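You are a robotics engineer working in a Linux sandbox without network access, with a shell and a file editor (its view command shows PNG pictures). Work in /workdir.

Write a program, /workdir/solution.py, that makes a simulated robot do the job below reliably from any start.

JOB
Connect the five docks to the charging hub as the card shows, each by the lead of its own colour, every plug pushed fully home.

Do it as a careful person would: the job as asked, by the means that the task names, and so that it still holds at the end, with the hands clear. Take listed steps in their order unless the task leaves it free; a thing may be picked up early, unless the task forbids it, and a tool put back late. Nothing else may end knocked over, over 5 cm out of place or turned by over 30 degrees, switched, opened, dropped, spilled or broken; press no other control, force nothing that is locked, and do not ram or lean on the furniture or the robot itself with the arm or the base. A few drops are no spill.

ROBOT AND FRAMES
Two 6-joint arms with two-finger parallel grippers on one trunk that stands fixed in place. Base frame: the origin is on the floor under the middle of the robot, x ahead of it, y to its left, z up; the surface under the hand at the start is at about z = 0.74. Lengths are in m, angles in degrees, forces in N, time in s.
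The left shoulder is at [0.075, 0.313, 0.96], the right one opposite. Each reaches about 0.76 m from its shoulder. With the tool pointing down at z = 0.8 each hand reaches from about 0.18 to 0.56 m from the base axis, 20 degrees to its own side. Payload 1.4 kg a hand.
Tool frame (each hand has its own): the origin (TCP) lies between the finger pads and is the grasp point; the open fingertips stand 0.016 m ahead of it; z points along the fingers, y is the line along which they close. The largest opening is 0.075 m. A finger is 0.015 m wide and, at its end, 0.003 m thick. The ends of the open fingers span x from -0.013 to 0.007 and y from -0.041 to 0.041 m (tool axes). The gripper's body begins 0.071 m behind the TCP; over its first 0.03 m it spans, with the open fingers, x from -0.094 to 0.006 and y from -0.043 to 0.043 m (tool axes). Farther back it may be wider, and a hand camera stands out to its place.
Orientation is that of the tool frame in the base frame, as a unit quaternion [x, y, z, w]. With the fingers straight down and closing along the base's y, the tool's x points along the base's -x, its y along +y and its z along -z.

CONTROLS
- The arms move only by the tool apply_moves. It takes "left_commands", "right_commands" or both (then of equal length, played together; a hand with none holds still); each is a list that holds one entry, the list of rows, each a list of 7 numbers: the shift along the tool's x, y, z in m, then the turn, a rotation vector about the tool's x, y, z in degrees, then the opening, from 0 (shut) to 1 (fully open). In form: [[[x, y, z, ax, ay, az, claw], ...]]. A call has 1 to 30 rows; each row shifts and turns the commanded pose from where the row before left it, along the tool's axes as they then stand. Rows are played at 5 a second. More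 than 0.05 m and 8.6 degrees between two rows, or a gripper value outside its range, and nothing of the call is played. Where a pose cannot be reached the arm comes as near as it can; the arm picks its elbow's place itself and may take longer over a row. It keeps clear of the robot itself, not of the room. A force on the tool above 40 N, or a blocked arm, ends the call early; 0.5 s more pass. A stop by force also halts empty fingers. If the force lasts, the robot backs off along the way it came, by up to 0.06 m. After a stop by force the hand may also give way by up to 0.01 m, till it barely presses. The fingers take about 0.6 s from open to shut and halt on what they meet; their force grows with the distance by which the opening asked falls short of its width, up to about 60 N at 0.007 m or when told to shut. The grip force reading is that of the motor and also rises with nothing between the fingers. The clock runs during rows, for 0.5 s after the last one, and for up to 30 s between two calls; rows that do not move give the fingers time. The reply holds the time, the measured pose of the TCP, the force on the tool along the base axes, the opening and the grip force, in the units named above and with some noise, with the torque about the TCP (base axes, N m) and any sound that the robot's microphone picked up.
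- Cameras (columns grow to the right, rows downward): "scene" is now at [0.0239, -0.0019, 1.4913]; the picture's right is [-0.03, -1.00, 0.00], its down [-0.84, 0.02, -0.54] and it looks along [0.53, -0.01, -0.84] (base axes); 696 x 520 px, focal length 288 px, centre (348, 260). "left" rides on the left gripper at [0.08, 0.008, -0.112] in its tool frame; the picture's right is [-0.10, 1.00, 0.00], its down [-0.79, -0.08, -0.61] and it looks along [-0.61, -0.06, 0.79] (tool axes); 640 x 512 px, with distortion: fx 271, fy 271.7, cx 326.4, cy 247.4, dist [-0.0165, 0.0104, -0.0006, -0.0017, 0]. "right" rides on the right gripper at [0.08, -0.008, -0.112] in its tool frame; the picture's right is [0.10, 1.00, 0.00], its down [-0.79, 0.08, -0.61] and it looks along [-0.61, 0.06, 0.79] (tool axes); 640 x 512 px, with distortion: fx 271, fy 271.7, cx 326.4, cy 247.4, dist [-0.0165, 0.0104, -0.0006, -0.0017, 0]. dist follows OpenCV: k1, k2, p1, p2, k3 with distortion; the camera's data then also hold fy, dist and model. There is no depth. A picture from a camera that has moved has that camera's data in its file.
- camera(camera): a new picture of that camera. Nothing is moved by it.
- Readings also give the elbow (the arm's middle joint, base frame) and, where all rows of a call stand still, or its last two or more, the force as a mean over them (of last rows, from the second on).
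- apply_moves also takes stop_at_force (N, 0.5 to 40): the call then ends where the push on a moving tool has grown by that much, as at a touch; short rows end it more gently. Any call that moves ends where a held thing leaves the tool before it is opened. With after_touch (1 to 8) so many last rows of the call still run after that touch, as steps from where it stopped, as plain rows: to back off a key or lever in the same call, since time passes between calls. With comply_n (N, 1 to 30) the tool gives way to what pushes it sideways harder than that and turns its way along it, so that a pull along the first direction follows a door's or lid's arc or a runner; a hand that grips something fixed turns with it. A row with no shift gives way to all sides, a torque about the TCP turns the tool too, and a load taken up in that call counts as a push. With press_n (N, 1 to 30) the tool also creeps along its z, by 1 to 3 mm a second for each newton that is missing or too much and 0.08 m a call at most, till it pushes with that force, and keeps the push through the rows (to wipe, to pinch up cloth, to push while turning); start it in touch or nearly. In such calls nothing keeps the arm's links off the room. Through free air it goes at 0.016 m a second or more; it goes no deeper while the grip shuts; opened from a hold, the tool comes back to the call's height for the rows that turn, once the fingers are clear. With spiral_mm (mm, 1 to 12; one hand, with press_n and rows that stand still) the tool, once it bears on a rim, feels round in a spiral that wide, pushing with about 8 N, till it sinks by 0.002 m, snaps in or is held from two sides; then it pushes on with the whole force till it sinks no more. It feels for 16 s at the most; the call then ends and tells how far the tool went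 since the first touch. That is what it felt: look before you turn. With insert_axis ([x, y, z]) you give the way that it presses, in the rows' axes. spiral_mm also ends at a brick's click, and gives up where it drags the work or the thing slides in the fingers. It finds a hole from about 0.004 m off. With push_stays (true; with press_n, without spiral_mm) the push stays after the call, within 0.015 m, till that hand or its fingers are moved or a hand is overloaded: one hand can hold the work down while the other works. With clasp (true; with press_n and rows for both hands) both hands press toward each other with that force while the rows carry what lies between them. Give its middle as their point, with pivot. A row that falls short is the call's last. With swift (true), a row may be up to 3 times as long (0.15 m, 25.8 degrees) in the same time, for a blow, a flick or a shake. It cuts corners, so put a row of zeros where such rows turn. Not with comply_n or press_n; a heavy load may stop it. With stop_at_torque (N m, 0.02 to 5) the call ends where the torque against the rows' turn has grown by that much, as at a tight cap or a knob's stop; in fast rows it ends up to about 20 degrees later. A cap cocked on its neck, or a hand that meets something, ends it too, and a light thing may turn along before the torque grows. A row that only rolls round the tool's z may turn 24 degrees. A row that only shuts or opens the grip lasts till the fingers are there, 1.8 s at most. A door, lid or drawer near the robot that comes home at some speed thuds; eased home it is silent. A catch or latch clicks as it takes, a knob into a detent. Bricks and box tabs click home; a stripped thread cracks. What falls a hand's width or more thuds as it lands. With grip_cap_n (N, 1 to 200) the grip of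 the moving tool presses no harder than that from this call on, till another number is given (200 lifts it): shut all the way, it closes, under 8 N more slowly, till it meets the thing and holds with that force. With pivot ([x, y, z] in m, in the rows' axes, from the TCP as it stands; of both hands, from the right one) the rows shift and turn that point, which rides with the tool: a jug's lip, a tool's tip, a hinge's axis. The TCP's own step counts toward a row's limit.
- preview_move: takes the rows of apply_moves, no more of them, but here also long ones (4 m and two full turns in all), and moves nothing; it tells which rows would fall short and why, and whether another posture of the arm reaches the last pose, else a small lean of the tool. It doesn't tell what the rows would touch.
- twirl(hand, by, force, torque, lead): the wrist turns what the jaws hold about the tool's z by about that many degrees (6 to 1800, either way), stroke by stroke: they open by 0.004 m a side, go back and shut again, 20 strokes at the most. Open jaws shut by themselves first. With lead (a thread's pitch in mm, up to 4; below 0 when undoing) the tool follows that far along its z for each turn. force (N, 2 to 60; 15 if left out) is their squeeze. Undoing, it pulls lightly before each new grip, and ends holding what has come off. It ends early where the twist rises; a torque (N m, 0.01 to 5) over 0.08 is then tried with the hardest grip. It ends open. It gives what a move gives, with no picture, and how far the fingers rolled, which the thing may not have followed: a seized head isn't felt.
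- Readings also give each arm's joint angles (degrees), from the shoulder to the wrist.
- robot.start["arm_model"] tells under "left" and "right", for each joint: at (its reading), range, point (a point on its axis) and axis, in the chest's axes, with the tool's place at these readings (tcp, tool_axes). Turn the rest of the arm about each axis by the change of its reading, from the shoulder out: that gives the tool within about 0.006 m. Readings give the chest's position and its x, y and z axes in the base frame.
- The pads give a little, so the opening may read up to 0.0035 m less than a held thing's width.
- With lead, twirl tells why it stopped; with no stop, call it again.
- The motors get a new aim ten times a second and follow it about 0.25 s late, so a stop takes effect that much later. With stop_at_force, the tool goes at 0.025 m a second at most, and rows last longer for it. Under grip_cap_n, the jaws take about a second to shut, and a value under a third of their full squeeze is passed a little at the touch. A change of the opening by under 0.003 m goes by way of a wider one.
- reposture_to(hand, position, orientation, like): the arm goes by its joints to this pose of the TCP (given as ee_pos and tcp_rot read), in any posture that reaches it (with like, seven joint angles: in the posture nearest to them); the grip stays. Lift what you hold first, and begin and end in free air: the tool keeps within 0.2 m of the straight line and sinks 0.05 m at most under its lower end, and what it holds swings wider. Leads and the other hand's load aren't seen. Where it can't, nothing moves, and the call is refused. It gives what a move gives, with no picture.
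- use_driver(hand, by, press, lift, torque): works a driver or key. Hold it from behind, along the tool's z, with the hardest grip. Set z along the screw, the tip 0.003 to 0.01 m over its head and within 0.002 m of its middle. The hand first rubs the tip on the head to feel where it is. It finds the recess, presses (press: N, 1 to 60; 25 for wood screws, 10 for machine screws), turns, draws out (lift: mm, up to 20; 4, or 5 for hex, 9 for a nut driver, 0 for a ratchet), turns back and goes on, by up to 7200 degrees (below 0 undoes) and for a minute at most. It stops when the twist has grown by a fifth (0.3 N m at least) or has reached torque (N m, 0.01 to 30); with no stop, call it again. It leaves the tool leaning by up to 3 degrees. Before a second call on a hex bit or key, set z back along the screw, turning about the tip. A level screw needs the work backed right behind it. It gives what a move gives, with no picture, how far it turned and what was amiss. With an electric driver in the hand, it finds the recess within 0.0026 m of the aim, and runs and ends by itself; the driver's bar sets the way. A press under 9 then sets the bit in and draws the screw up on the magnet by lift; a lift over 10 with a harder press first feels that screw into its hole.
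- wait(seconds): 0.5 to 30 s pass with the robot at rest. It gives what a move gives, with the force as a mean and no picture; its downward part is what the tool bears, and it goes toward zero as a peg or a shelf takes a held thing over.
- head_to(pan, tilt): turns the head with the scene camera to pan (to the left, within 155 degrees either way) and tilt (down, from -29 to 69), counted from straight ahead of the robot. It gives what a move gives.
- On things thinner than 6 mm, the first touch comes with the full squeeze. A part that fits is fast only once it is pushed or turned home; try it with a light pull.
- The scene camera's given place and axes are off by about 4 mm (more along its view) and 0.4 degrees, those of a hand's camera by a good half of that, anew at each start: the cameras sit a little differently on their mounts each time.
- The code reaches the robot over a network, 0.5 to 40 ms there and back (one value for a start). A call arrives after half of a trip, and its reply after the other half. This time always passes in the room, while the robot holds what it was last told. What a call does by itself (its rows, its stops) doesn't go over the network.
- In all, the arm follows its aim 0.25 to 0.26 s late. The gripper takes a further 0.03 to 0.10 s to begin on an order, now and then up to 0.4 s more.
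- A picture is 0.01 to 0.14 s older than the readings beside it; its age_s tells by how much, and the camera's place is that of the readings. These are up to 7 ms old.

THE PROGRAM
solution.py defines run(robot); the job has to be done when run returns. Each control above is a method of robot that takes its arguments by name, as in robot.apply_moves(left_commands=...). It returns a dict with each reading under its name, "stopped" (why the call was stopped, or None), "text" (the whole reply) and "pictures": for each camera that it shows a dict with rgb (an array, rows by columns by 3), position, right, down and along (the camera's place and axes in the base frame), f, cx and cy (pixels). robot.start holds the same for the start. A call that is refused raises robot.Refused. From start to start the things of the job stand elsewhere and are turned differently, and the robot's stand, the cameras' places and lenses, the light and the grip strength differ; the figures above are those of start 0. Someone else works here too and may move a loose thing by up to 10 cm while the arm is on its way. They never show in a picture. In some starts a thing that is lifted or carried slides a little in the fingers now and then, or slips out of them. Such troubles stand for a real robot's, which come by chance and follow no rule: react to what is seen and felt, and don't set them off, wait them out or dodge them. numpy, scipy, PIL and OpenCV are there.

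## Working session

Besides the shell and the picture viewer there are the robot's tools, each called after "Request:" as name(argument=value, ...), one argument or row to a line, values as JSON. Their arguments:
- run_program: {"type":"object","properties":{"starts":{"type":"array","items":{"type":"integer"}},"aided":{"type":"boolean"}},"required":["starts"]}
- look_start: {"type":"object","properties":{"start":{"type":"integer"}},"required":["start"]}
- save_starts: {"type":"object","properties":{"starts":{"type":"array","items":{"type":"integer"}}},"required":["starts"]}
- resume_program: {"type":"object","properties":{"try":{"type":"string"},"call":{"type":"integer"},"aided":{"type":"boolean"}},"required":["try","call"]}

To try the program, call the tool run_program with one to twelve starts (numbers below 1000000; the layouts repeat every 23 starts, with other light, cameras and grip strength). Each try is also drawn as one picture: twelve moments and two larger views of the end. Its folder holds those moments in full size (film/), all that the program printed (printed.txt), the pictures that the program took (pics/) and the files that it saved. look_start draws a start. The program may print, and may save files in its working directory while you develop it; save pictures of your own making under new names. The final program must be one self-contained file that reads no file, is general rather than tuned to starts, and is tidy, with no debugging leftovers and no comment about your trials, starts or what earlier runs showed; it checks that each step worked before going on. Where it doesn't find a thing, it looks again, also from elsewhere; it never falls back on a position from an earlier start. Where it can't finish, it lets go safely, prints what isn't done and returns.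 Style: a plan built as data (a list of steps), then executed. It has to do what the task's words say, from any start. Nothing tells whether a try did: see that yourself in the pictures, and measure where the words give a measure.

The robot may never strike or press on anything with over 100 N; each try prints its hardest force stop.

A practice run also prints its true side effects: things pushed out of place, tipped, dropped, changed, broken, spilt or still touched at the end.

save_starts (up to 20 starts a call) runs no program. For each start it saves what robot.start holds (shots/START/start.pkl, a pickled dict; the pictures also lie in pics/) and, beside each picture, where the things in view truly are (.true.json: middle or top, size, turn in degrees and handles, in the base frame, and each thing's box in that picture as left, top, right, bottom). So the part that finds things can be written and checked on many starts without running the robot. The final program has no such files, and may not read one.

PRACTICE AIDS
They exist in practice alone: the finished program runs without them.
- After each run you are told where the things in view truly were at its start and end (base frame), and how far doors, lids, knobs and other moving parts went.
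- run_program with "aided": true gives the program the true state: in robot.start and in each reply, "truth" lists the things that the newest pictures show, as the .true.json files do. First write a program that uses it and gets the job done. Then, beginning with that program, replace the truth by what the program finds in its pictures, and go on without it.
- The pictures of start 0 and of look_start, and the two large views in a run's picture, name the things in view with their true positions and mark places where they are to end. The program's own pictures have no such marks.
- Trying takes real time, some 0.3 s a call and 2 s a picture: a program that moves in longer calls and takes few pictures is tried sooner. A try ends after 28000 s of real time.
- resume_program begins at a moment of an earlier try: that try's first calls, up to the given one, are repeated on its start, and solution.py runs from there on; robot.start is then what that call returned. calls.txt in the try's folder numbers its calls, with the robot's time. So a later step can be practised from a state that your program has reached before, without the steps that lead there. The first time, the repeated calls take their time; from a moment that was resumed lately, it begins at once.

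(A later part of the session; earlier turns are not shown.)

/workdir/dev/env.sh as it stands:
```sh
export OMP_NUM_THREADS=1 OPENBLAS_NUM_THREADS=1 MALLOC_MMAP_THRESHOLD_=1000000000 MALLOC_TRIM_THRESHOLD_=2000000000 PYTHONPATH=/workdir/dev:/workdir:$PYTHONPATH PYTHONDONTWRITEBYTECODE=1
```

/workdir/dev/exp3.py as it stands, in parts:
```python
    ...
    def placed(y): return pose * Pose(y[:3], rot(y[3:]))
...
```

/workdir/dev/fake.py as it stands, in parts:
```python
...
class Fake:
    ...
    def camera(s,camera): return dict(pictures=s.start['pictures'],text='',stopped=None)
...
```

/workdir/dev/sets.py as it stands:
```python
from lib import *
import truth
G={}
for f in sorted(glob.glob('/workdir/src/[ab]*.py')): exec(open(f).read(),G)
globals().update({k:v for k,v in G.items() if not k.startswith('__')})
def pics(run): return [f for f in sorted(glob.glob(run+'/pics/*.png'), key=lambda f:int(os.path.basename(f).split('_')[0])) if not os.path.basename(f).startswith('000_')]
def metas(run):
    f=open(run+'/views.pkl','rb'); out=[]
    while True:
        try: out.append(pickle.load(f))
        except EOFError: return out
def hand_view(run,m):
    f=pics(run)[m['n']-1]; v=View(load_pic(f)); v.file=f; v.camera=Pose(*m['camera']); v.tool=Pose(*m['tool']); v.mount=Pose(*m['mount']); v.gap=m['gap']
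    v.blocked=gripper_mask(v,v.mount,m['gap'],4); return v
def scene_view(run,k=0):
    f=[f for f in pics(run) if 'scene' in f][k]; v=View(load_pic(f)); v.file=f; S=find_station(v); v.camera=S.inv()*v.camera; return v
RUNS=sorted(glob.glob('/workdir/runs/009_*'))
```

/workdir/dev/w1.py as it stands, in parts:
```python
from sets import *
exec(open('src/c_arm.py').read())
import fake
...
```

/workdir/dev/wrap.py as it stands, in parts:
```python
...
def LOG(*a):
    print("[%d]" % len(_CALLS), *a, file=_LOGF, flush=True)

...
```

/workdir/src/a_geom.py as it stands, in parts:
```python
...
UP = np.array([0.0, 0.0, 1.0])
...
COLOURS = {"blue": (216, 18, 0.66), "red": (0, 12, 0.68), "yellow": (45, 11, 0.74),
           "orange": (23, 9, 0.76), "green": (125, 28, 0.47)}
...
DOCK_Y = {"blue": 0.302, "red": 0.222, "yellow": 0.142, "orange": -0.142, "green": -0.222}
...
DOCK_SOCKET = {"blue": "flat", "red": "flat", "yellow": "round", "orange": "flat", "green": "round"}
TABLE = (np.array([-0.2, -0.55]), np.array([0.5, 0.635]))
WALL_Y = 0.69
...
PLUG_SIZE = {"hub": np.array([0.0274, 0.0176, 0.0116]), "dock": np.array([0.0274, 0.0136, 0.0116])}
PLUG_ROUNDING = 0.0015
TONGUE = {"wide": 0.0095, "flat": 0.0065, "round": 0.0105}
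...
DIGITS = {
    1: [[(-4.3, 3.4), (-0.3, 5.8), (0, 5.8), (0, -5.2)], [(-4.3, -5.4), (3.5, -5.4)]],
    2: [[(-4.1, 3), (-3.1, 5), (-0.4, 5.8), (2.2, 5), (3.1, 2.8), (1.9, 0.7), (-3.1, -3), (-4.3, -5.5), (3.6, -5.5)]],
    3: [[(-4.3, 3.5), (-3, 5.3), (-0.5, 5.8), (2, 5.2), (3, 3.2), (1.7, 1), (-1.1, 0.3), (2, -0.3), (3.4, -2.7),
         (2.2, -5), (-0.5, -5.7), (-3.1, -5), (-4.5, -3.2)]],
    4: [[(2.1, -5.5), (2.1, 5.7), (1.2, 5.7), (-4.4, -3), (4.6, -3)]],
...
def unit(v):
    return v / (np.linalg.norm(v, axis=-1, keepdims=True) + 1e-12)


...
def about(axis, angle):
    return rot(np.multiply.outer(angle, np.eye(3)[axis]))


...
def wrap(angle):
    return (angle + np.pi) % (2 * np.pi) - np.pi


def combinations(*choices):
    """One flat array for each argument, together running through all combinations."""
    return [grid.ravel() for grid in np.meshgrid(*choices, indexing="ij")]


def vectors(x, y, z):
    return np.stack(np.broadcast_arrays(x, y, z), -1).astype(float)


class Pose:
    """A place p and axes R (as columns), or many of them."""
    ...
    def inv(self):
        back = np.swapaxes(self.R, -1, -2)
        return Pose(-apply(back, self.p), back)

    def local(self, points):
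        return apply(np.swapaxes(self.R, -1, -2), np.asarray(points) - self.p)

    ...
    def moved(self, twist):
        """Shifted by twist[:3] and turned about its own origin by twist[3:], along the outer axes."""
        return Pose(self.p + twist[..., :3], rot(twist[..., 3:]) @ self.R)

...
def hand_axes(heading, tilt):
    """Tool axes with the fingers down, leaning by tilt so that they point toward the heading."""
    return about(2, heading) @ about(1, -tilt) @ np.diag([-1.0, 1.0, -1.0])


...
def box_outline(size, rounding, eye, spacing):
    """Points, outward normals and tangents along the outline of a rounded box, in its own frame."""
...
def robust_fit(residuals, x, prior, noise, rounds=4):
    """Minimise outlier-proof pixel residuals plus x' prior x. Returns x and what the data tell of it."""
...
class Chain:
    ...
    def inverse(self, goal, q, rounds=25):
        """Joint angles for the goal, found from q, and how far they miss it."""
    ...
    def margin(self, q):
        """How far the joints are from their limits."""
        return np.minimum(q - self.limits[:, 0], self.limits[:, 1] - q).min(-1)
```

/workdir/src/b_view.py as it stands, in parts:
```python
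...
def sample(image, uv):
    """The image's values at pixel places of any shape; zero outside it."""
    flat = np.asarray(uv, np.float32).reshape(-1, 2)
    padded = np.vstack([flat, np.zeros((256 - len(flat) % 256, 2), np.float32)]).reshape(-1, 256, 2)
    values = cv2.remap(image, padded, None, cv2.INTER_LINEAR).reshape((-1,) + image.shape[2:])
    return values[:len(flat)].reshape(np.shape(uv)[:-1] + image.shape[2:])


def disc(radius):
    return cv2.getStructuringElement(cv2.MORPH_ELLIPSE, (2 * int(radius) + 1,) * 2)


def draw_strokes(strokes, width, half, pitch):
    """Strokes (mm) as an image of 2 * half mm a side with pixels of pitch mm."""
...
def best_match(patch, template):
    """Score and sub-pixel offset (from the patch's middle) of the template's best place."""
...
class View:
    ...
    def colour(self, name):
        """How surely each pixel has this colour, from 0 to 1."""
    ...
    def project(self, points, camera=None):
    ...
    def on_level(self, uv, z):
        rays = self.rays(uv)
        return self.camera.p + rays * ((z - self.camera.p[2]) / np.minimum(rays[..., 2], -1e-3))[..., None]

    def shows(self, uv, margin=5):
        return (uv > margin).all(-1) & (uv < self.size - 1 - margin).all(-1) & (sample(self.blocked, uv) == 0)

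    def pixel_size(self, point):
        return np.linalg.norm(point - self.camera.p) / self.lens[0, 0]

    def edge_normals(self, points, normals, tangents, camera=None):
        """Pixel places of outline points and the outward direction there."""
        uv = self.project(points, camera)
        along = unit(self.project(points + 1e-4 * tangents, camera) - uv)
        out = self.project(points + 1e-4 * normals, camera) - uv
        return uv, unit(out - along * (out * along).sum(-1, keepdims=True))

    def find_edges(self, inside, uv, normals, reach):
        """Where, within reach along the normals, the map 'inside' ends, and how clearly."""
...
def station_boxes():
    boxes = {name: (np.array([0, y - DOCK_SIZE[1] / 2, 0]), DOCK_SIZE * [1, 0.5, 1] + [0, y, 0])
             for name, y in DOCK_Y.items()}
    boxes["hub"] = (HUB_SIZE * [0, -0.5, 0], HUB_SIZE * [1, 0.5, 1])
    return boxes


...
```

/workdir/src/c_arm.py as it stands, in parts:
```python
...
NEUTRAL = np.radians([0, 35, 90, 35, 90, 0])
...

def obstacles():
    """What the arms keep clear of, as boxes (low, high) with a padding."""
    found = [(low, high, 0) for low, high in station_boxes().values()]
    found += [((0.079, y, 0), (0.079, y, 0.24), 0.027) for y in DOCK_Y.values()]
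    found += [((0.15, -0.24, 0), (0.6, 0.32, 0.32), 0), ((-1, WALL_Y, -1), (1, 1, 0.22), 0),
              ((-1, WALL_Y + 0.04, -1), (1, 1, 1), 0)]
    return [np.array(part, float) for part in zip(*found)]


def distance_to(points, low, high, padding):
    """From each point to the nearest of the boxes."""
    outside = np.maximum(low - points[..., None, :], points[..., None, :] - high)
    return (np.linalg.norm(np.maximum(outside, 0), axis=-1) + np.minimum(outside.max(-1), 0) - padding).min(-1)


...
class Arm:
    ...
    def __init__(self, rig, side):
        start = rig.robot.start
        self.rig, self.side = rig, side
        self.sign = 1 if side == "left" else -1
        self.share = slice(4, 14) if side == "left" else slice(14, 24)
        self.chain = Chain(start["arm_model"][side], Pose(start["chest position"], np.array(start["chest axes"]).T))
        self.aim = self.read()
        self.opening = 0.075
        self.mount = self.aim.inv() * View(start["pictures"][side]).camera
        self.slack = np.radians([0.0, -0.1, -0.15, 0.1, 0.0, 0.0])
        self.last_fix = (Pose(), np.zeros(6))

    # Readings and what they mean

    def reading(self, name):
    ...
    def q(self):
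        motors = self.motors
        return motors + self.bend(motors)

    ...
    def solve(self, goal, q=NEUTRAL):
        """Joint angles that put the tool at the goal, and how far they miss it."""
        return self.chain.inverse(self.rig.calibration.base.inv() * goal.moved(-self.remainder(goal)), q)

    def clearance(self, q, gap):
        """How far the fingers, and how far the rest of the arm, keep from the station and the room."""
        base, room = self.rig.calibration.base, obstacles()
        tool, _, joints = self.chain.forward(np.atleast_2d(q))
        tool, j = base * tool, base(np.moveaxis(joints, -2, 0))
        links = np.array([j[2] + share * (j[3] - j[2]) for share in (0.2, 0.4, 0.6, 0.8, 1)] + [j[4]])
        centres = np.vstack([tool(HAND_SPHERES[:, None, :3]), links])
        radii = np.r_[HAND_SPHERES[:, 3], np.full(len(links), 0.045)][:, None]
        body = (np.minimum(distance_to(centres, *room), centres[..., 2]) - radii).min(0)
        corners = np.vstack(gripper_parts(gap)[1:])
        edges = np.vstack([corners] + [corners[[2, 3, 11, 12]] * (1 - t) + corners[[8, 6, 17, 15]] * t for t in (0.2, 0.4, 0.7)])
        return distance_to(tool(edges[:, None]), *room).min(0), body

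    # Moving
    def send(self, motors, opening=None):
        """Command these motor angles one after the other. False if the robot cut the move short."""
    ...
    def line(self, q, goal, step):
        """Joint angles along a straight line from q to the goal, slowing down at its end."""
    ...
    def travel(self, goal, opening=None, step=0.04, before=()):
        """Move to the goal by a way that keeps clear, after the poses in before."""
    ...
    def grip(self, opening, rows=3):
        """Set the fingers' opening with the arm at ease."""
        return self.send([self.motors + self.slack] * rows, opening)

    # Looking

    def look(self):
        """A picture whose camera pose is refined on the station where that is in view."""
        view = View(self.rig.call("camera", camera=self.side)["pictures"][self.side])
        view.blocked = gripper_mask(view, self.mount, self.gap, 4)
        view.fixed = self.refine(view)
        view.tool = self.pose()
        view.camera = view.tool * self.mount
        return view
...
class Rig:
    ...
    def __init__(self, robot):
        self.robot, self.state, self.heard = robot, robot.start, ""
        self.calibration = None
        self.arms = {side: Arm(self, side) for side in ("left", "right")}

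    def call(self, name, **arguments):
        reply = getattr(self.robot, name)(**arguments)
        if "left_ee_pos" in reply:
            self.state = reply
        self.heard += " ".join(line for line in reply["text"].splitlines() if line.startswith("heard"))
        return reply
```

```bash
cd /workdir; . dev/env.sh; cat > src/b_wcard.py <<'E'


# ---------------------------------------------------------------- the card

class Card:
    """The card on its stand: five rows, each a coloured label joined by a line to a dark port label."""

    ROWS = 0.2213 - 0.0489 * np.arange(5)
    OUTLINE = vectors(0, *combinations(np.linspace(-0.212, 0.212, 5), np.linspace(0, 0.3, 4)))
    FIGURES = [draw_strokes([np.array(stroke) * [1.32, 1.44] for stroke in strokes], 3, (10, 13), 1.0)
               for strokes in DIGITS.values()]

    def __init__(self, view):
        rough = self.search(view, np.array([0.28, 0.03, 0]), 0.012, (15, 20, 6), 250)[0]
        self.place, self.match = self.settle(view, rough)
        self.colours = np.zeros((len(self.ROWS), len(COLOURS)))
        self.digits = np.zeros((len(self.ROWS), len(DIGITS)))

    @staticmethod
    def pose_at(place):
        return Pose(place * [1, 1, 0], about(2, place[..., 2]) @ about(1, np.radians(30)))

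    def search(self, view, around, step, counts, probes):
        """The place (x, y, yaw) on a grid at which the labels match best, and how well."""
        across, height = (np.arange(probes) * 0.618034 % 1 - 0.5) * 0.408, np.linspace(0.003, 0.246, probes)
        inside = np.minimum(np.minimum(0.0194 - np.abs(height[:, None] - self.ROWS).min(1), 0.193 - np.abs(across)),
                            np.abs(across + 0.0327) - 0.0447)
        paper = np.clip(-inside / step * 2, -1, 1)
        places = around + np.stack(combinations(*[np.arange(-n, n + 1) for n in counts]), -1) * step * [1, 1, 6]
        uv = view.project(self.pose_at(places)(vectors(0, across, height)[:, None]))
        pale = cv2.GaussianBlur(view.image.min(2), (0, 0), 0.3 + 0.3 * step / view.pixel_size(around * [1, 1, 0]))
        values, shown = sample(pale, uv), view.shows(uv)
        values = (values - (values * shown).sum(0) / (shown.sum(0) + 1e-9)) * shown
        scores = unit(paper - paper.mean()) @ values / (np.linalg.norm(values, axis=0) + 1)
        return places[scores.argmax()], scores.max()

    def settle(self, view, place):
        for step in (0.005, 0.002, 0.001):
            place, match = self.search(view, place, step, (3, 3, 3), 2000)
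        return place, match

    def read(self, view):
        """Add what this picture shows of each row's colour and digit."""
        pose = self.pose_at(self.settle(view, self.place)[0])
        down, right = np.mgrid[-17:18, -14:15] / 1000
        figures = [cv2.GaussianBlur(figure, (0, 0), 550 * view.pixel_size(pose.p)) for figure in self.FIGURES]
        for row, height in enumerate(self.ROWS):
            uv = view.project(pose(vectors(0, *combinations(np.linspace(0.02, 0.18, 17), height + np.r_[-0.014, 0.014]))))
            self.colours[row] += [(sample(view.colour(name), uv) * view.shows(uv)).mean() for name in COLOURS]
            uv = view.project(pose(vectors(0, -0.1757 - right, height - down)))
            scores = np.array([best_match(sample(view.image.min(2), uv), figure)[0] for figure in figures])
            if view.shows(uv).all() and scores.max() > 0.82:
                self.digits[row] += np.maximum(scores - scores.max() + 0.2, 0)

    def ports(self):
        """The port of each colour; None while the reading is in doubt."""
        choices = []
        for table in (self.colours, self.digits):
            orders = np.array(list(permutations(range(len(table)))))
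            scores = table[np.arange(len(table)), orders].sum(1)
            if np.diff(np.sort(scores))[-1] < 0.08:
                return None
            choices.append(orders[scores.argmax()])
        return {list(COLOURS)[colour]: list(DIGITS)[digit] for colour, digit in zip(*choices)}
E
python - <<'E'
from sets import *
import time
for r in RUNS:
    v=scene_view(r); t=time.time(); c=Card(v); c.read(v); print(r[-2:],c.place,'%.2f'%c.match,c.ports() and list(c.ports().values()),(np.sort(c.digits,1)[:,-1]-np.sort(c.digits,1)[:,-2]).round(2),c.digits.argmax(1)+1,'%.1fs'%(time.time()-t),end=' ')
    for m in metas(r):
        c.digits*=0; c.read(hand_view(r,m)); print(''.join(str(d.argmax()+1) if d.max() else '-' for d in c.digits),end=' ')
    print()
E
```

```text
46 [0.213 0.016 0.186] 0.74 [2, 1, 4, 5, 3] [0.1  0.12 0.16 0.12 0.  ] [2 1 4 5 1] 4.9s ----- --453 ----- ----- ----- ----- 
47 [ 0.185  0.146 -0.246] 0.69 [2, 1, 4, 5, 3] [0.08 0.11 0.16 0.08 0.1 ] [2 1 4 5 3] 1.8s ----- --453 ----- ----- ----- ----- 
48 [ 0.211 -0.05  -0.108] 0.68 [2, 1, 4, 5, 3] [0.13 0.14 0.18 0.09 0.  ] [2 1 4 5 1] 1.7s ----- ----- ----- ----- ----- --45- 
50 [ 0.243 -0.053  0.108] 0.68 [2, 1, 4, 5, 3] [0.13 0.15 0.2  0.1  0.08] [2 1 4 5 3] 1.8s ----- --45- ----- ----- ----- --453 
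53 [ 0.273 -0.019  0.138] 0.73 [2, 1, 4, 5, 3] [0.11 0.11 0.14 0.08 0.06] [2 1 4 5 3] 1.8s ----- -1453 ----- ----- ----- --453 
54 [ 0.204  0.145 -0.144] 0.68 [2, 1, 4, 5, 3] [0.13 0.18 0.19 0.13 0.1 ] [2 1 4 5 3] 1.6s ----- --45- ----- ----- ----3 ----- 
58 [0.245 0.024 0.21 ] 0.69 [2, 1, 4, 5, 3] [0.08 0.08 0.14 0.06 0.08] [2 1 4 5 3] 1.9s ----- --453 ----- ----- ----- ----- 
60 [0.179 0.046 0.   ] 0.67 [2, 1, 4, 5, 3] [0.13 0.15 0.19 0.15 0.08] [2 1 4 5 3] 1.8s ----- --453 ----- ----- ----- --4-- 
63 [ 0.238  0.024 -0.27 ] 0.69 [2, 1, 4, 5, 3] [0.09 0.13 0.18 0.14 0.07] [2 1 4 5 3] 1.7s ----- --453 ----- ----- ----- ---5- 
64 [ 0.268 -0.101  0.12 ] 0.68 [2, 1, 4, 5, 3] [0.09 0.13 0.18 0.08 0.08] [2 1 4 5 3] 1.8s ----- --453 ----- ----- ----- ----- 
66 [0.188 0.126 0.078] 0.69 [2, 1, 4, 5, 3] [0.13 0.19 0.2  0.12 0.12] [2 1 4 5 3] 1.8s ----- --453 ----- ----- ----- ----- 
68 [ 0.232 -0.098  0.228] 0.74 [2, 1, 4, 5, 3] [0.09 0.12 0.17 0.1  0.  ] [2 1 4 5 1] 1.8s ----- ---53 ----- ----- ----- ---53 
```

```bash
cd /workdir; . dev/env.sh; cat > src/b_xleads.py <<'E'


# ---------------------------------------------------------------- plugs and cables

class Plug:
    """A plug's body; its x leads to the tongue, its y across the wide side."""

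    def __init__(self, colour, kind, pose, fit=0.0):
        self.colour, self.kind, self.pose, self.fit = colour, kind, pose, fit
        self.size = PLUG_SIZE[kind]

    @property
    def on_side(self):
        return abs(self.pose.R[2, 1]) > 0.7

    @property
    def width(self):
        return self.size[2 if self.on_side else 1]

    def refined(self, view, spread, reaches, ignore=None):
        """The plug fitted to its outline in the picture; spread is the doubt of its pose, as a twist.

        Parts of the outline that touch the mask 'ignore' are left out."""
        x, inside = np.zeros(6), view.colour(self.colour)
        prior = np.linalg.inv(spread) if np.ndim(spread) == 2 else np.diag(1 / np.array(spread) ** 2)
        for reach in reaches:
            now = self.pose.moved(x)
            points, normals, tangents = box_outline(self.size, PLUG_ROUNDING, now.local(view.camera.p),
                                                    max(0.001, 1.5 * view.pixel_size(now.p)))
            uv, out = view.edge_normals(now(points), normals @ now.R.T, tangents @ now.R.T)
            keep = (uv > 4).all(1) & (uv < view.size - 5).all(1)
            for start, end, radius in self.ends():
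                keep &= ~near_segment(uv + out, view.project(now([start, end])), radius / view.pixel_size(now.p))
            if ignore is not None:
                keep &= sample(ignore, uv + 2 * out) == 0
            if keep.sum() < 10:
                return Plug(self.colour, self.kind, now)
            points, out = points[keep], out[keep]
            seen, clear = view.find_edges(inside, uv[keep], out, reach)

            def residuals(y):
                return ((view.project(self.pose.moved(y)(points)) - seen) * out).sum(1) * (clear > 0.4)

            x, _ = robust_fit(residuals, x, prior, max(0.4, reach / 5))
        fit = (np.exp(-(residuals(x) / 0.8) ** 2) * (clear > 0.4)).mean() - 0.004 * x @ prior @ x
        return Plug(self.colour, self.kind, self.pose.moved(x), fit)

    def ends(self):
        """The cable's sleeve behind the body, as a segment with a radius."""
        return [((-0.015, 0, 0), (-0.027, 0, 0), 0.0042)]


def near_segment(points, segment, radius):
    start, way = segment[0], segment[1] - segment[0]
    share = np.clip((points - start) @ way / (way @ way + 1e-9), 0, 1)
    return np.linalg.norm(points - start - share[..., None] * way, axis=-1) < radius


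def lying_shapes(view, colour, uv):
    """For each kind of plug, flat and on its side: the pose that best covers the blob at this pixel."""
    spot, yaws = view.on_level(uv, 0.006), np.radians(np.arange(0, 360, 6))
    sight = unit(spot - view.camera.p)
    level = unit(np.cross(sight, UP))
    plane = np.array([level, np.cross(sight, level)])
    wide, narrow = (np.moveaxis(np.mgrid[-n:n + 1, -n:n + 1], 0, -1).astype(np.float32) / 1000 for n in (42, 32))
    pixels = view.project(spot + wide @ plane)
    patch = ((2 * sample(view.colour(colour), pixels) - 1) * view.shows(pixels, 1)).astype(np.float32)
    found = []
    for kind, size in PLUG_SIZE.items():
        for roll in (0, np.pi / 2):
            best = (-1, None, None)
            for axes in about(2, yaws) @ about(0, roll):
                edges = (plane @ axes * (size / 2 - 0.0003)).T
                normals = unit(edges[:, ::-1] * [1, -1])
                outside = (np.abs(narrow @ normals.T) - np.abs(normals @ edges.T).sum(1)).max(-1)
                sleeve = np.array([-0.012, -0.03])[:, None] * (plane @ axes[:, 0])
                template = np.clip(-outside / 0.001, -1, 1) * (outside < 0.003) * np.where(outside > -0.003, 1, 0.5)
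                template[(outside > 0) & near_segment(narrow, sleeve, 0.0042)] = 0
                template[(outside > 0) & near_segment(narrow, sleeve, 0.0018)] = 1
                scores = cv2.matchTemplate(patch, (template / np.abs(template).sum()).astype(np.float32), cv2.TM_CCORR)
                if scores.max() > best[0]:
                    best = (scores.max(), axes, np.array(np.unravel_index(scores.argmax(), scores.shape)) - 10)
            cover, axes, shift = best
            middle = view.on_level(view.project(spot + shift / 1000 @ plane), np.abs(axes[2]) @ size / 2)
            found.append(Plug(colour, kind, Pose(middle, axes), cover))
    return found


def find_plugs(view, colour, usable):
    """The plugs of this colour that lie on the table; usable masks the pixels that show the table."""
    mask = ((view.colour(colour) > 0.5) & usable).astype(np.uint8)
    thickness = cv2.GaussianBlur(cv2.distanceTransform(mask, cv2.DIST_L2, 5), (0, 0), 0.8)
    rows, columns = np.nonzero((thickness > 1.5) & (thickness == cv2.dilate(thickness, disc(3))))
    if not len(rows):
        return []
    uv = np.c_[columns, rows].astype(float)
    spots = view.on_level(uv, 0.006)
    radii = thickness[rows, columns] * view.camera.local(spots)[:, 2] / view.lens[0, 0]
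    plugs, tried = [], []
    for i in np.argsort(-radii):
        if radii[i] < 0.0042 or len(tried) == 5 or any(np.linalg.norm(spots[i] - spot) < 0.012 for spot in tried):
            continue
        tried.append(spots[i])
        shapes = lying_shapes(view, colour, uv[i])
        fits = []
        for shape in shapes:
            if shape.fit > max(0.5, max(other.fit for other in shapes) - 0.15):
                plug = shape.refined(view, lying_spread(view, shape.pose), (4, 2, 2))
                plug.fit = (plug.fit + shape.fit) / 2 - 0.06 * plug.on_side
                fits.append(plug)
        LOG("   cand", colour, spots[i].round(3), "r%.1f" % (radii[i] * 1000), [round(float(s.fit), 2) for s in shapes], [round(float(s.fit), 2) for s in fits])
        if fits:
            plugs.append(max(fits, key=lambda plug: plug.fit))
    kept = []
    for plug in sorted(plugs, key=lambda plug: -plug.fit):
        if plug.fit > 0.52 and all(np.linalg.norm(plug.pose.p - other.pose.p) > 0.012 for other in kept):
            kept.append(plug)
    return kept[:2]


def lying_spread(view, pose):
    """How a plug on the table, or on a cable there, may differ from its first guess."""
    ray = (view.camera.p - pose.p) / (view.camera.p - pose.p)[2]
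    ahead, across = pose.R[:, 0], np.cross(UP, pose.R[:, 0])
    modes = np.array([np.r_[ahead, 0, 0, 0] * 0.003, np.r_[across, 0, 0, 0] * 0.003, np.r_[ray, 0, 0, 0] * 0.0012,
                      np.r_[0, 0, 0, ahead] * 0.05, np.r_[0, 0, 0, across] * 0.05, np.r_[0, 0, 0, UP] * 0.1])
    return modes.T @ modes


def cover_mask(view, points, margin):
    """The pixels that the hull of these points covers, as far as it is in front of the camera."""
    mask = np.zeros(view.image.shape[:2], np.uint8)
    seen = view.camera.local(points)
    points = points[seen[:, 2] > 0.25 * np.linalg.norm(seen, axis=1)]
    if len(points) > 2:
        cv2.fillConvexPoly(mask, cv2.convexHull(np.round(view.project(points)).astype(np.int32)), 1)
        mask = cv2.dilate(mask, disc(margin))
    return mask


def box_points(low, high):
    return vectors(*combinations(*[np.linspace(a, b, 4) for a, b in zip(low, high)]))


def dock_mask(view, colour, margin=0.0015):
    """The pixels of a dock with its collar and the knob at its back."""
    low, high = station_boxes()[colour]
    top = [(0.079 + 0.033 * np.cos(a), DOCK_Y[colour] + 0.033 * np.sin(a), z)
           for a in np.linspace(0, 2 * np.pi, 12) for z in (0.04, 0.062)]
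    return cover_mask(view, box_points(low - margin, high + margin), 1) | cover_mask(view, np.array(top), 2)


class Table:
    """What the pictures last showed of the leads: a map of each colour, and the loose plugs."""

    PITCH = 0.002

    def __init__(self, card):
        self.card = card
        self.cells = vectors(*np.meshgrid(*[np.arange(a, b, self.PITCH) for a, b in zip(*TABLE)], indexing="ij"), 0.002)
        self.cables = {colour: np.zeros(self.cells.shape[:2], np.float32) for colour in COLOURS}
        self.plugs = {colour: [] for colour in COLOURS}
        self.seated = {}

    def take_in(self, view, colours):
        """Renew the maps where the picture shows the table, and look for the plugs of the given colours."""
        blocked = view.blocked | cover_mask(view, self.card.pose_at(self.card.place)(Card.OUTLINE), 4)
        for plug in self.seated.values():
            blocked |= cover_mask(view, plug.pose(box_points(-plug.size / 2 - [0.012, 0, 0], plug.size / 2)), 3)
        docks = {colour: dock_mask(view, colour) for colour in COLOURS}
        hidden = blocked | cover_mask(view, box_points(*station_boxes()["hub"]), 0) | np.max(list(docks.values()), 0)
        for y in DOCK_Y.values():
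            hidden |= cover_mask(view, box_points((0.053, y - 0.026, 0.04), (0.105, y + 0.026, 0.22)), 0)

        def in_sight(points, margin):
            uv = view.project(points)
            near = np.linalg.norm(points - view.camera.p, axis=-1) < min(0.6, 3.3 * view.camera.p[2])
            return uv, near & view.shows(uv, margin) & (sample(hidden, uv) == 0)

        uv, visible = in_sight(self.cells, 1)
        for colour, cable in self.cables.items():
            cable[visible] = sample(view.colour(colour), uv[visible])
        pixels = np.stack(np.meshgrid(*[np.arange(0, n, 4) + 1.5 for n in view.size]), -1)
        spots = view.on_level(pixels, 0.006)
        on_table = ((spots[..., :2] > TABLE[0] - 0.012) & (spots[..., :2] < TABLE[1] + 0.012)).all(-1)
        on_table &= np.linalg.norm(spots - view.camera.p, axis=-1) < 0.6
        on_table = cv2.resize(on_table.astype(np.uint8), tuple(view.size), interpolation=cv2.INTER_NEAREST)
        found = []
        for colour in colours:
            new = find_plugs(view, colour, (on_table > 0) & ((blocked | docks[colour]) == 0))
            old = [plug for plug in self.plugs[colour]
                   if not in_sight(plug.pose(box_points(-plug.size / 2, plug.size / 2)), 6)[1].all()
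                   and all(plug.kind != other.kind and np.linalg.norm(plug.pose.p - other.pose.p) > 0.03 for other in new)]
            self.plugs[colour] = (new + old)[:2]
            found += new
        return found
E
cat > dev/w2.py <<'E'
from sets import *
import time,sys
G['LOG']=(lambda *a: print(*a)) if len(sys.argv)>1 else (lambda *a:None)
for r in RUNS:
    n=int(r.split('start')[1])
    if len(sys.argv)>1 and str(n) not in sys.argv[1:]: continue
    T=Table(Card(scene_view(r))); P=truth.plugs(n); t=time.time(); s=''
    for k,m in enumerate(metas(r)):
        if k%3==0: continue
        v=hand_view(r,m); s+=' |'
        for p in T.take_in(v,COLOURS):
            best=min([(np.linalg.norm(q[0]-p.pose.p),kk) for kk,q in P.items() if kk[0]==p.colour],default=(1,None))
            s+=f' {p.colour[0]}{p.kind[0]}{"S" if p.on_side else ""}{p.fit*100:.0f}'
            if best[0]>0.02: s+='?(%.0f,%.0f)'%tuple(p.pose.p[:2]*100)
            else:
                dy=np.degrees(wrap(p.pose.yaw-P[best[1]][1]))
                s+=('' if best[1][1]==p.kind else 'KIND')+(f'd{best[0]*1000:.0f}' if best[0]>0.005 else '')+(f'a{dy:.0f}' if abs(dy)>5 else '')
    print(n,s,'tot',sum(len(x) for x in T.plugs.values()),'%.0fs'%(time.time()-t))
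E
python dev/w2.py
```

```text
46  | bh88 bd81 yd92 yh83 od66?(11,16) od66?(7,16) | bd96 bh93 rh92 rd89 | oh62 gh88 gd85 | oh84 od83 tot 10 16s
47  | bh92 bd69 rh92 yd92 yh88 odS69?(11,16) | rh91 rd88 | gh89 gd87 | oh86 od86 gd92 tot 10 11s
48  | bh87 bd79 yd85 yh79 od63?(10,16) od57?(8,16) | bd88 rh86 rd82?(25,28) | oh79 od71 gh94 gd85 | oh95 od93 tot 10 13s
50  | bd93 bh86 yd88 yh87 od68?(11,16) od63?(6,16) | rd86?(28,39) rh84d17 | oh90 gh92 gd85 | oh95 od91 tot 10 13s
53  | bh94 bd93 rh83 yd90 yh90 od63?(7,16) od63?(11,16) | bd92 rh92 rd91 | oh89 od80 gh94 gd93 | od94 tot 10 14s
54  | bd92 bh83 rh74 yd87 yh72a-6 od65?(8,16) od60?(11,16) | rh91 rd81?(25,41) ydS68 | ghS73KIND gh73 | oh94 od90d5 tot 10 10s
58  | bh85 bd81 rd85 rh83 yd91 yh82 od66?(2,17) od63?(10,16) | bd91 rh92 rd88 | gh81 gd78 | oh94 od92 tot 10 13s
60  | bd94 bh86 yd90 yh69 od60?(10,16) odS54?(7,16) | rh87 rd86d6 | gh87 gd85 | oh92?(12,-30) od91?(20,-32) tot 10 9s
63  | bh94 bd92 rh56 yh87 yd78 od62?(3,17) od58?(6,16) | rh94 rd87?(18,33) | oh79 gh88 gd81 | oh91 od87 gd88 tot 10 16s
64  | bh79 bh73KIND rh82 yd88 yh80 od64?(6,16) odS63?(11,16) | bd93 rd89 rh87 | oh74 gh82 gd68 | od90 oh88 gd83 tot 10 11s
66  | bd78 bh74 rd82 rh74 yd93 yh80 od61?(11,16) odS53?(7,16) | bd91 rh90 rd84 | gh91 gd84 | oh85 od83d6 tot 10 12s
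68  | bd87 bh78 yd91 yh82 od66?(11,16) od65?(4,16) | bd92 rd91?(28,29) rh90 | oh90 gh93 gd90 | od84 tot 10 15s
```

```bash
cd /workdir; . dev/env.sh; python - <<'E'
import re
s=open('src/b_xleads.py').read()
a=s.index('class Table:')
s=s[:a]+'''class Table:
    """What the pictures last showed of the leads: a map of each colour, and the loose and the seated plugs."""

    PITCH = 0.002

    def __init__(self, card):
        self.card = card
        self.cells = vectors(*np.meshgrid(*[np.arange(a, b, self.PITCH) for a, b in zip(*TABLE)], indexing="ij"), 0.002)
        self.cables = {colour: np.zeros(self.cells.shape[:2], np.float32) for colour in COLOURS}
        self.plugs = {colour: [] for colour in COLOURS}
        self.seated = {}

    def hidden(self, view):
        """The pixels in which something stands before the table."""
        mask = view.blocked | cover_mask(view, self.card.pose_at(self.card.place)(Card.OUTLINE), 4)
        mask |= cover_mask(view, box_points(*station_boxes()["hub"]), 0)
        for colour, y in DOCK_Y.items():
            mask |= dock_mask(view, colour)
            mask |= cover_mask(view, box_points((0.053, y - 0.026, 0.04), (0.105, y + 0.026, 0.22)), 0)
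        for plug in self.seated.values():
            mask |= cover_mask(view, plug.corners(0.012), 3)
        return mask

    def take_in(self, view, colours):
        """Renew the maps where the picture shows the table, and look for the plugs of the given colours."""
        hidden = self.hidden(view)

        def in_sight(points, margin):
            uv = view.project(points)
            near = np.linalg.norm(points - view.camera.p, axis=-1) < min(0.6, 3.3 * view.camera.p[2])
            return uv, near & view.shows(uv, margin) & (sample(hidden, uv) == 0)

        spots = view.on_level(np.stack(np.meshgrid(*[np.arange(1.5, n, 4) for n in view.size]), -1), 0.006)
        on_table = ((spots[..., :2] > TABLE[0] - 0.012) & (spots[..., :2] < TABLE[1] + 0.012)).all(-1)
        on_table = cv2.resize((on_table & in_sight(spots, 0)[1]).astype(np.uint8), tuple(view.size))
        uv, visible = in_sight(self.cells, 1)
        for colour, cable in self.cables.items():
            shown = view.colour(colour)
            if colour in colours:
                new = find_plugs(view, colour, on_table > hidden)
                for plug in new:
                    shown = shown * (cover_mask(view, plug.corners(), 2) == 0)
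                old = [plug for plug in self.plugs[colour] if not in_sight(plug.corners(), 6)[1].all()
                       and all(np.linalg.norm(plug.pose.p - other.pose.p) > 0.025 for other in new)]
                self.plugs[colour] = self.pair_up(colour, new + old)
            cable[visible] = sample(shown, uv[visible])

    def pair_up(self, colour, plugs):
        """A lead has one plug of each kind; the first ones in the list count."""
        loose = [kind for kind in PLUG_SIZE if (colour, kind) not in self.seated]
        plugs = plugs[:len(loose)]
        for plug in plugs:
            kind = plug.kind if plug.kind in loose else loose[0]
            plug.kind = loose.pop(loose.index(kind))
        return plugs

    def plug(self, colour, kind):
        return next((plug for plug in self.plugs[colour] if plug.kind == kind), None)

    def forget(self, colour):
        self.plugs[colour] = []
        self.cables[colour] *= 0

    def clutter(self, but=None, without=None):
        """A map of what lies on the table but for one plug or one lead; plugs count threefold."""
        total = sum(cable for colour, cable in self.cables.items() if colour != without)
        for colour, plugs in self.plugs.items():
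            for plug in plugs:
                if plug is not but and colour != without:
                    cv2.fillConvexPoly(total, cv2.convexHull(np.round(self.cell(plug.corners())).astype(np.int32)), 3)
        return total

    def cell(self, points):
        return ((points[..., :2] - TABLE[0]) / self.PITCH)[..., ::-1]

    def cable_points(self, colour):
        """Points along the middle of a cable, and its direction at each."""
        smooth = cv2.GaussianBlur(self.cables[colour], (0, 0), 1.3)
        dx, dy = np.gradient(smooth)
        (xx, xy), yy = np.gradient(dx), np.gradient(dy)[1]
        i, j = np.nonzero(smooth > 0.25)
        heading = 0.5 * np.arctan2(2 * xy[i, j], (xx - yy)[i, j])
        points, across = self.cells[i, j], about(2, heading)[..., 1]
        beside = np.maximum(*[sample(smooth, self.cell(points + side * across)) for side in (-0.002, 0.002)])
        ridge = smooth[i, j] - beside
        kept = []
        for k in np.argsort(-ridge)[:np.count_nonzero(ridge > 0)]:
            if not kept or np.linalg.norm(points[kept] - points[k], axis=1).min() > 0.005:
                kept.append(k)
        return points[kept], heading[kept]
'''
s=s.replace('''        self.colour, self.kind, self.pose, self.fit = colour, kind, pose, fit
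        self.size = PLUG_SIZE[kind]
''','''        self.colour, self.kind, self.pose, self.fit = colour, kind, pose, fit

    @property
    def size(self):
        return PLUG_SIZE[self.kind]

    @property
    def tongue(self):
        return TONGUE["wide" if self.kind == "hub" else DOCK_SOCKET[self.colour]]
''')
s=s.replace('''    def refined(self''','''    def placed(self, pose, fit=0.0):
        return Plug(self.colour, self.kind, pose, fit)

    def corners(self, sleeve=0.0):
        return self.pose(box_points(-self.size / 2 - [sleeve, 0, 0], self.size / 2, 2))

    def refined(self''')
s=s.replace('''            for start, end, radius in self.ends():
                keep &= ~near_segment(uv + out, view.project(now([start, end])), radius / view.pixel_size(now.p))
''','''            keep &= ~near_segment(uv + out, view.project(now(SLEEVE)), 0.0042 / view.pixel_size(now.p))
''')
s=s.replace('''

    def ends(self):
        """The cable's sleeve behind the body, as a segment with a radius."""
        return [((-0.015, 0, 0), (-0.027, 0, 0), 0.0042)]
''','\n')
s=s.replace("return Plug(self.colour, self.kind, now)","return self.placed(now)").replace("return Plug(self.colour, self.kind, self.pose.moved(x), fit)","return self.placed(self.pose.moved(x), fit)")
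s=s.replace("sleeve = np.array([-0.012, -0.03])[:, None] * (plane @ axes[:, 0])","sleeve = SLEEVE @ axes.T @ plane.T")
s=s.replace('''def box_points(low, high):
    return vectors(*combinations(*[np.linspace(a, b, 4) for a, b in zip(low, high)]))''','''def box_points(low, high, count=4):
    return vectors(*combinations(*[np.linspace(a, b, count) for a, b in zip(low, high)]))''')
s=s.replace('''        LOG("   cand", colour, spots[i].round(3), "r%.1f" % (radii[i] * 1000), [round(float(s.fit), 2) for s in shapes], [round(float(s.fit), 2) for s in fits])
''','')
s=s.replace('''# ---------------------------------------------------------------- plugs and cables

''','''# ---------------------------------------------------------------- plugs and cables

SLEEVE = np.array([(-0.014, 0, 0), (-0.029, 0, 0)])


''')
open('src/b_xleads.py','w').write(s)

s=open('src/c_arm.py').read()
s=s.replace('''def obstacles():
    """What the arms keep clear of, as boxes (low, high) with a padding."""
    found = [(low, high, 0) for low, high in station_boxes().values()]
    found += [((0.079, y, 0), (0.079, y, 0.24), 0.027) for y in DOCK_Y.values()]
    found += [((0.15, -0.24, 0), (0.6, 0.32, 0.32), 0), ((-1, WALL_Y, -1), (1, 1, 0.22), 0),
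              ((-1, WALL_Y + 0.04, -1), (1, 1, 1), 0)]
''','''def obstacles(table):
    """What the arms keep clear of, as boxes (low, high) with a padding."""
    found = [(low, high, 0) for low, high in station_boxes().values()]
    found += [((0.079, y, 0), (0.079, y, 0.24), 0.027) for y in DOCK_Y.values()]
    found += [((-1, WALL_Y, -1), (1, 1, 0.22), 0), ((-1, WALL_Y + 0.04, -1), (1, 1, 1), 0)]
    card = table.card.pose_at(table.card.place)(Card.OUTLINE)
    found += [(card.min(0), card.max(0) + [0.05, 0, 0], 0.005)]
    found += [(plug.pose.p - [0.022, 0, 0], plug.pose.p, 0.009) for plug in table.seated.values()]
''')
s=s.replace("base, room = self.rig.calibration.base, obstacles()","base, room = self.rig.calibration.base, obstacles(self.rig.table)")
s=s.replace('''        return distance_to(tool(edges[:, None]), *room).min(0), body
''','''        if self.held:
            edges = np.vstack([edges, self.held.pose([(0.024, 0, 0), (-0.025, 0, 0)])])
        return distance_to(tool(edges[:, None]), *room).min(0), body

    def ease(self, goals, gap, room=0.002):
        """How easily the hand takes each of these poses, from 0 (not at all) to 1."""
        q, miss = self.solve(goals, np.tile(NEUTRAL, (len(goals.p), 1)))
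        fingers, body = self.clearance(q, gap)
        parts = [self.chain.margin(q) / 0.3 - 0.1, (fingers - room) / 0.008, (body - 0.008) / 0.02]
        return np.clip(np.min(parts, 0), 0, 1) * (miss < 0.001)
''')
s=s.replace('''        self.last_fix = (Pose(), np.zeros(6))

''','''        self.last_fix = (Pose(), np.zeros(6))
        self.held = None

''')
s=s.replace("        self.calibration = None\n","        self.calibration = self.table = None\n")
s=s.replace('''        return self.send([self.motors + self.slack] * rows, opening)
''','''        return self.send([self.motors + self.slack] * rows, opening)

    def park(self):
        """Take the hand up and to its own side, with the fingers open."""
        goal = Pose([0.24, self.sign * 0.42, 1.0], hand_axes(0, 0))
        if self.rig.table:
            return self.travel(self.rig.calibration.base * goal, 0.075)
        start, end = self.motors, self.chain.inverse(goal, NEUTRAL)[0]
        count = int(np.abs(end - start).max() / 0.12) + 2
        return self.send([*np.linspace(start, end, count)[1:], end], 0.075)
''')
s=s.replace('''        self.heard += " ".join(line for line in reply["text"].splitlines() if line.startswith("heard"))
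''','''        self.heard += "".join(line + " " for line in reply["text"].splitlines() if line.startswith("heard"))
''')
open('src/c_arm.py','w').write(s)
E
grep -h "heard" runs/008_start10/log.txt | head -5; python dev/w2.py 2>&1 | head -3
```

```text
[33]    !! apply_moves None ['heard: snap']
[39]    !! apply_moves None ['heard: pop']
[69]    !! apply_moves None ['heard: snap']
[75]    !! apply_moves None ['heard: pop']
[104]    !! apply_moves None ['heard: snap']
Traceback (most recent call last):
  File "/workdir/dev/w2.py", line 11, in <module>
    for p in T.take_in(v,COLOURS):
```

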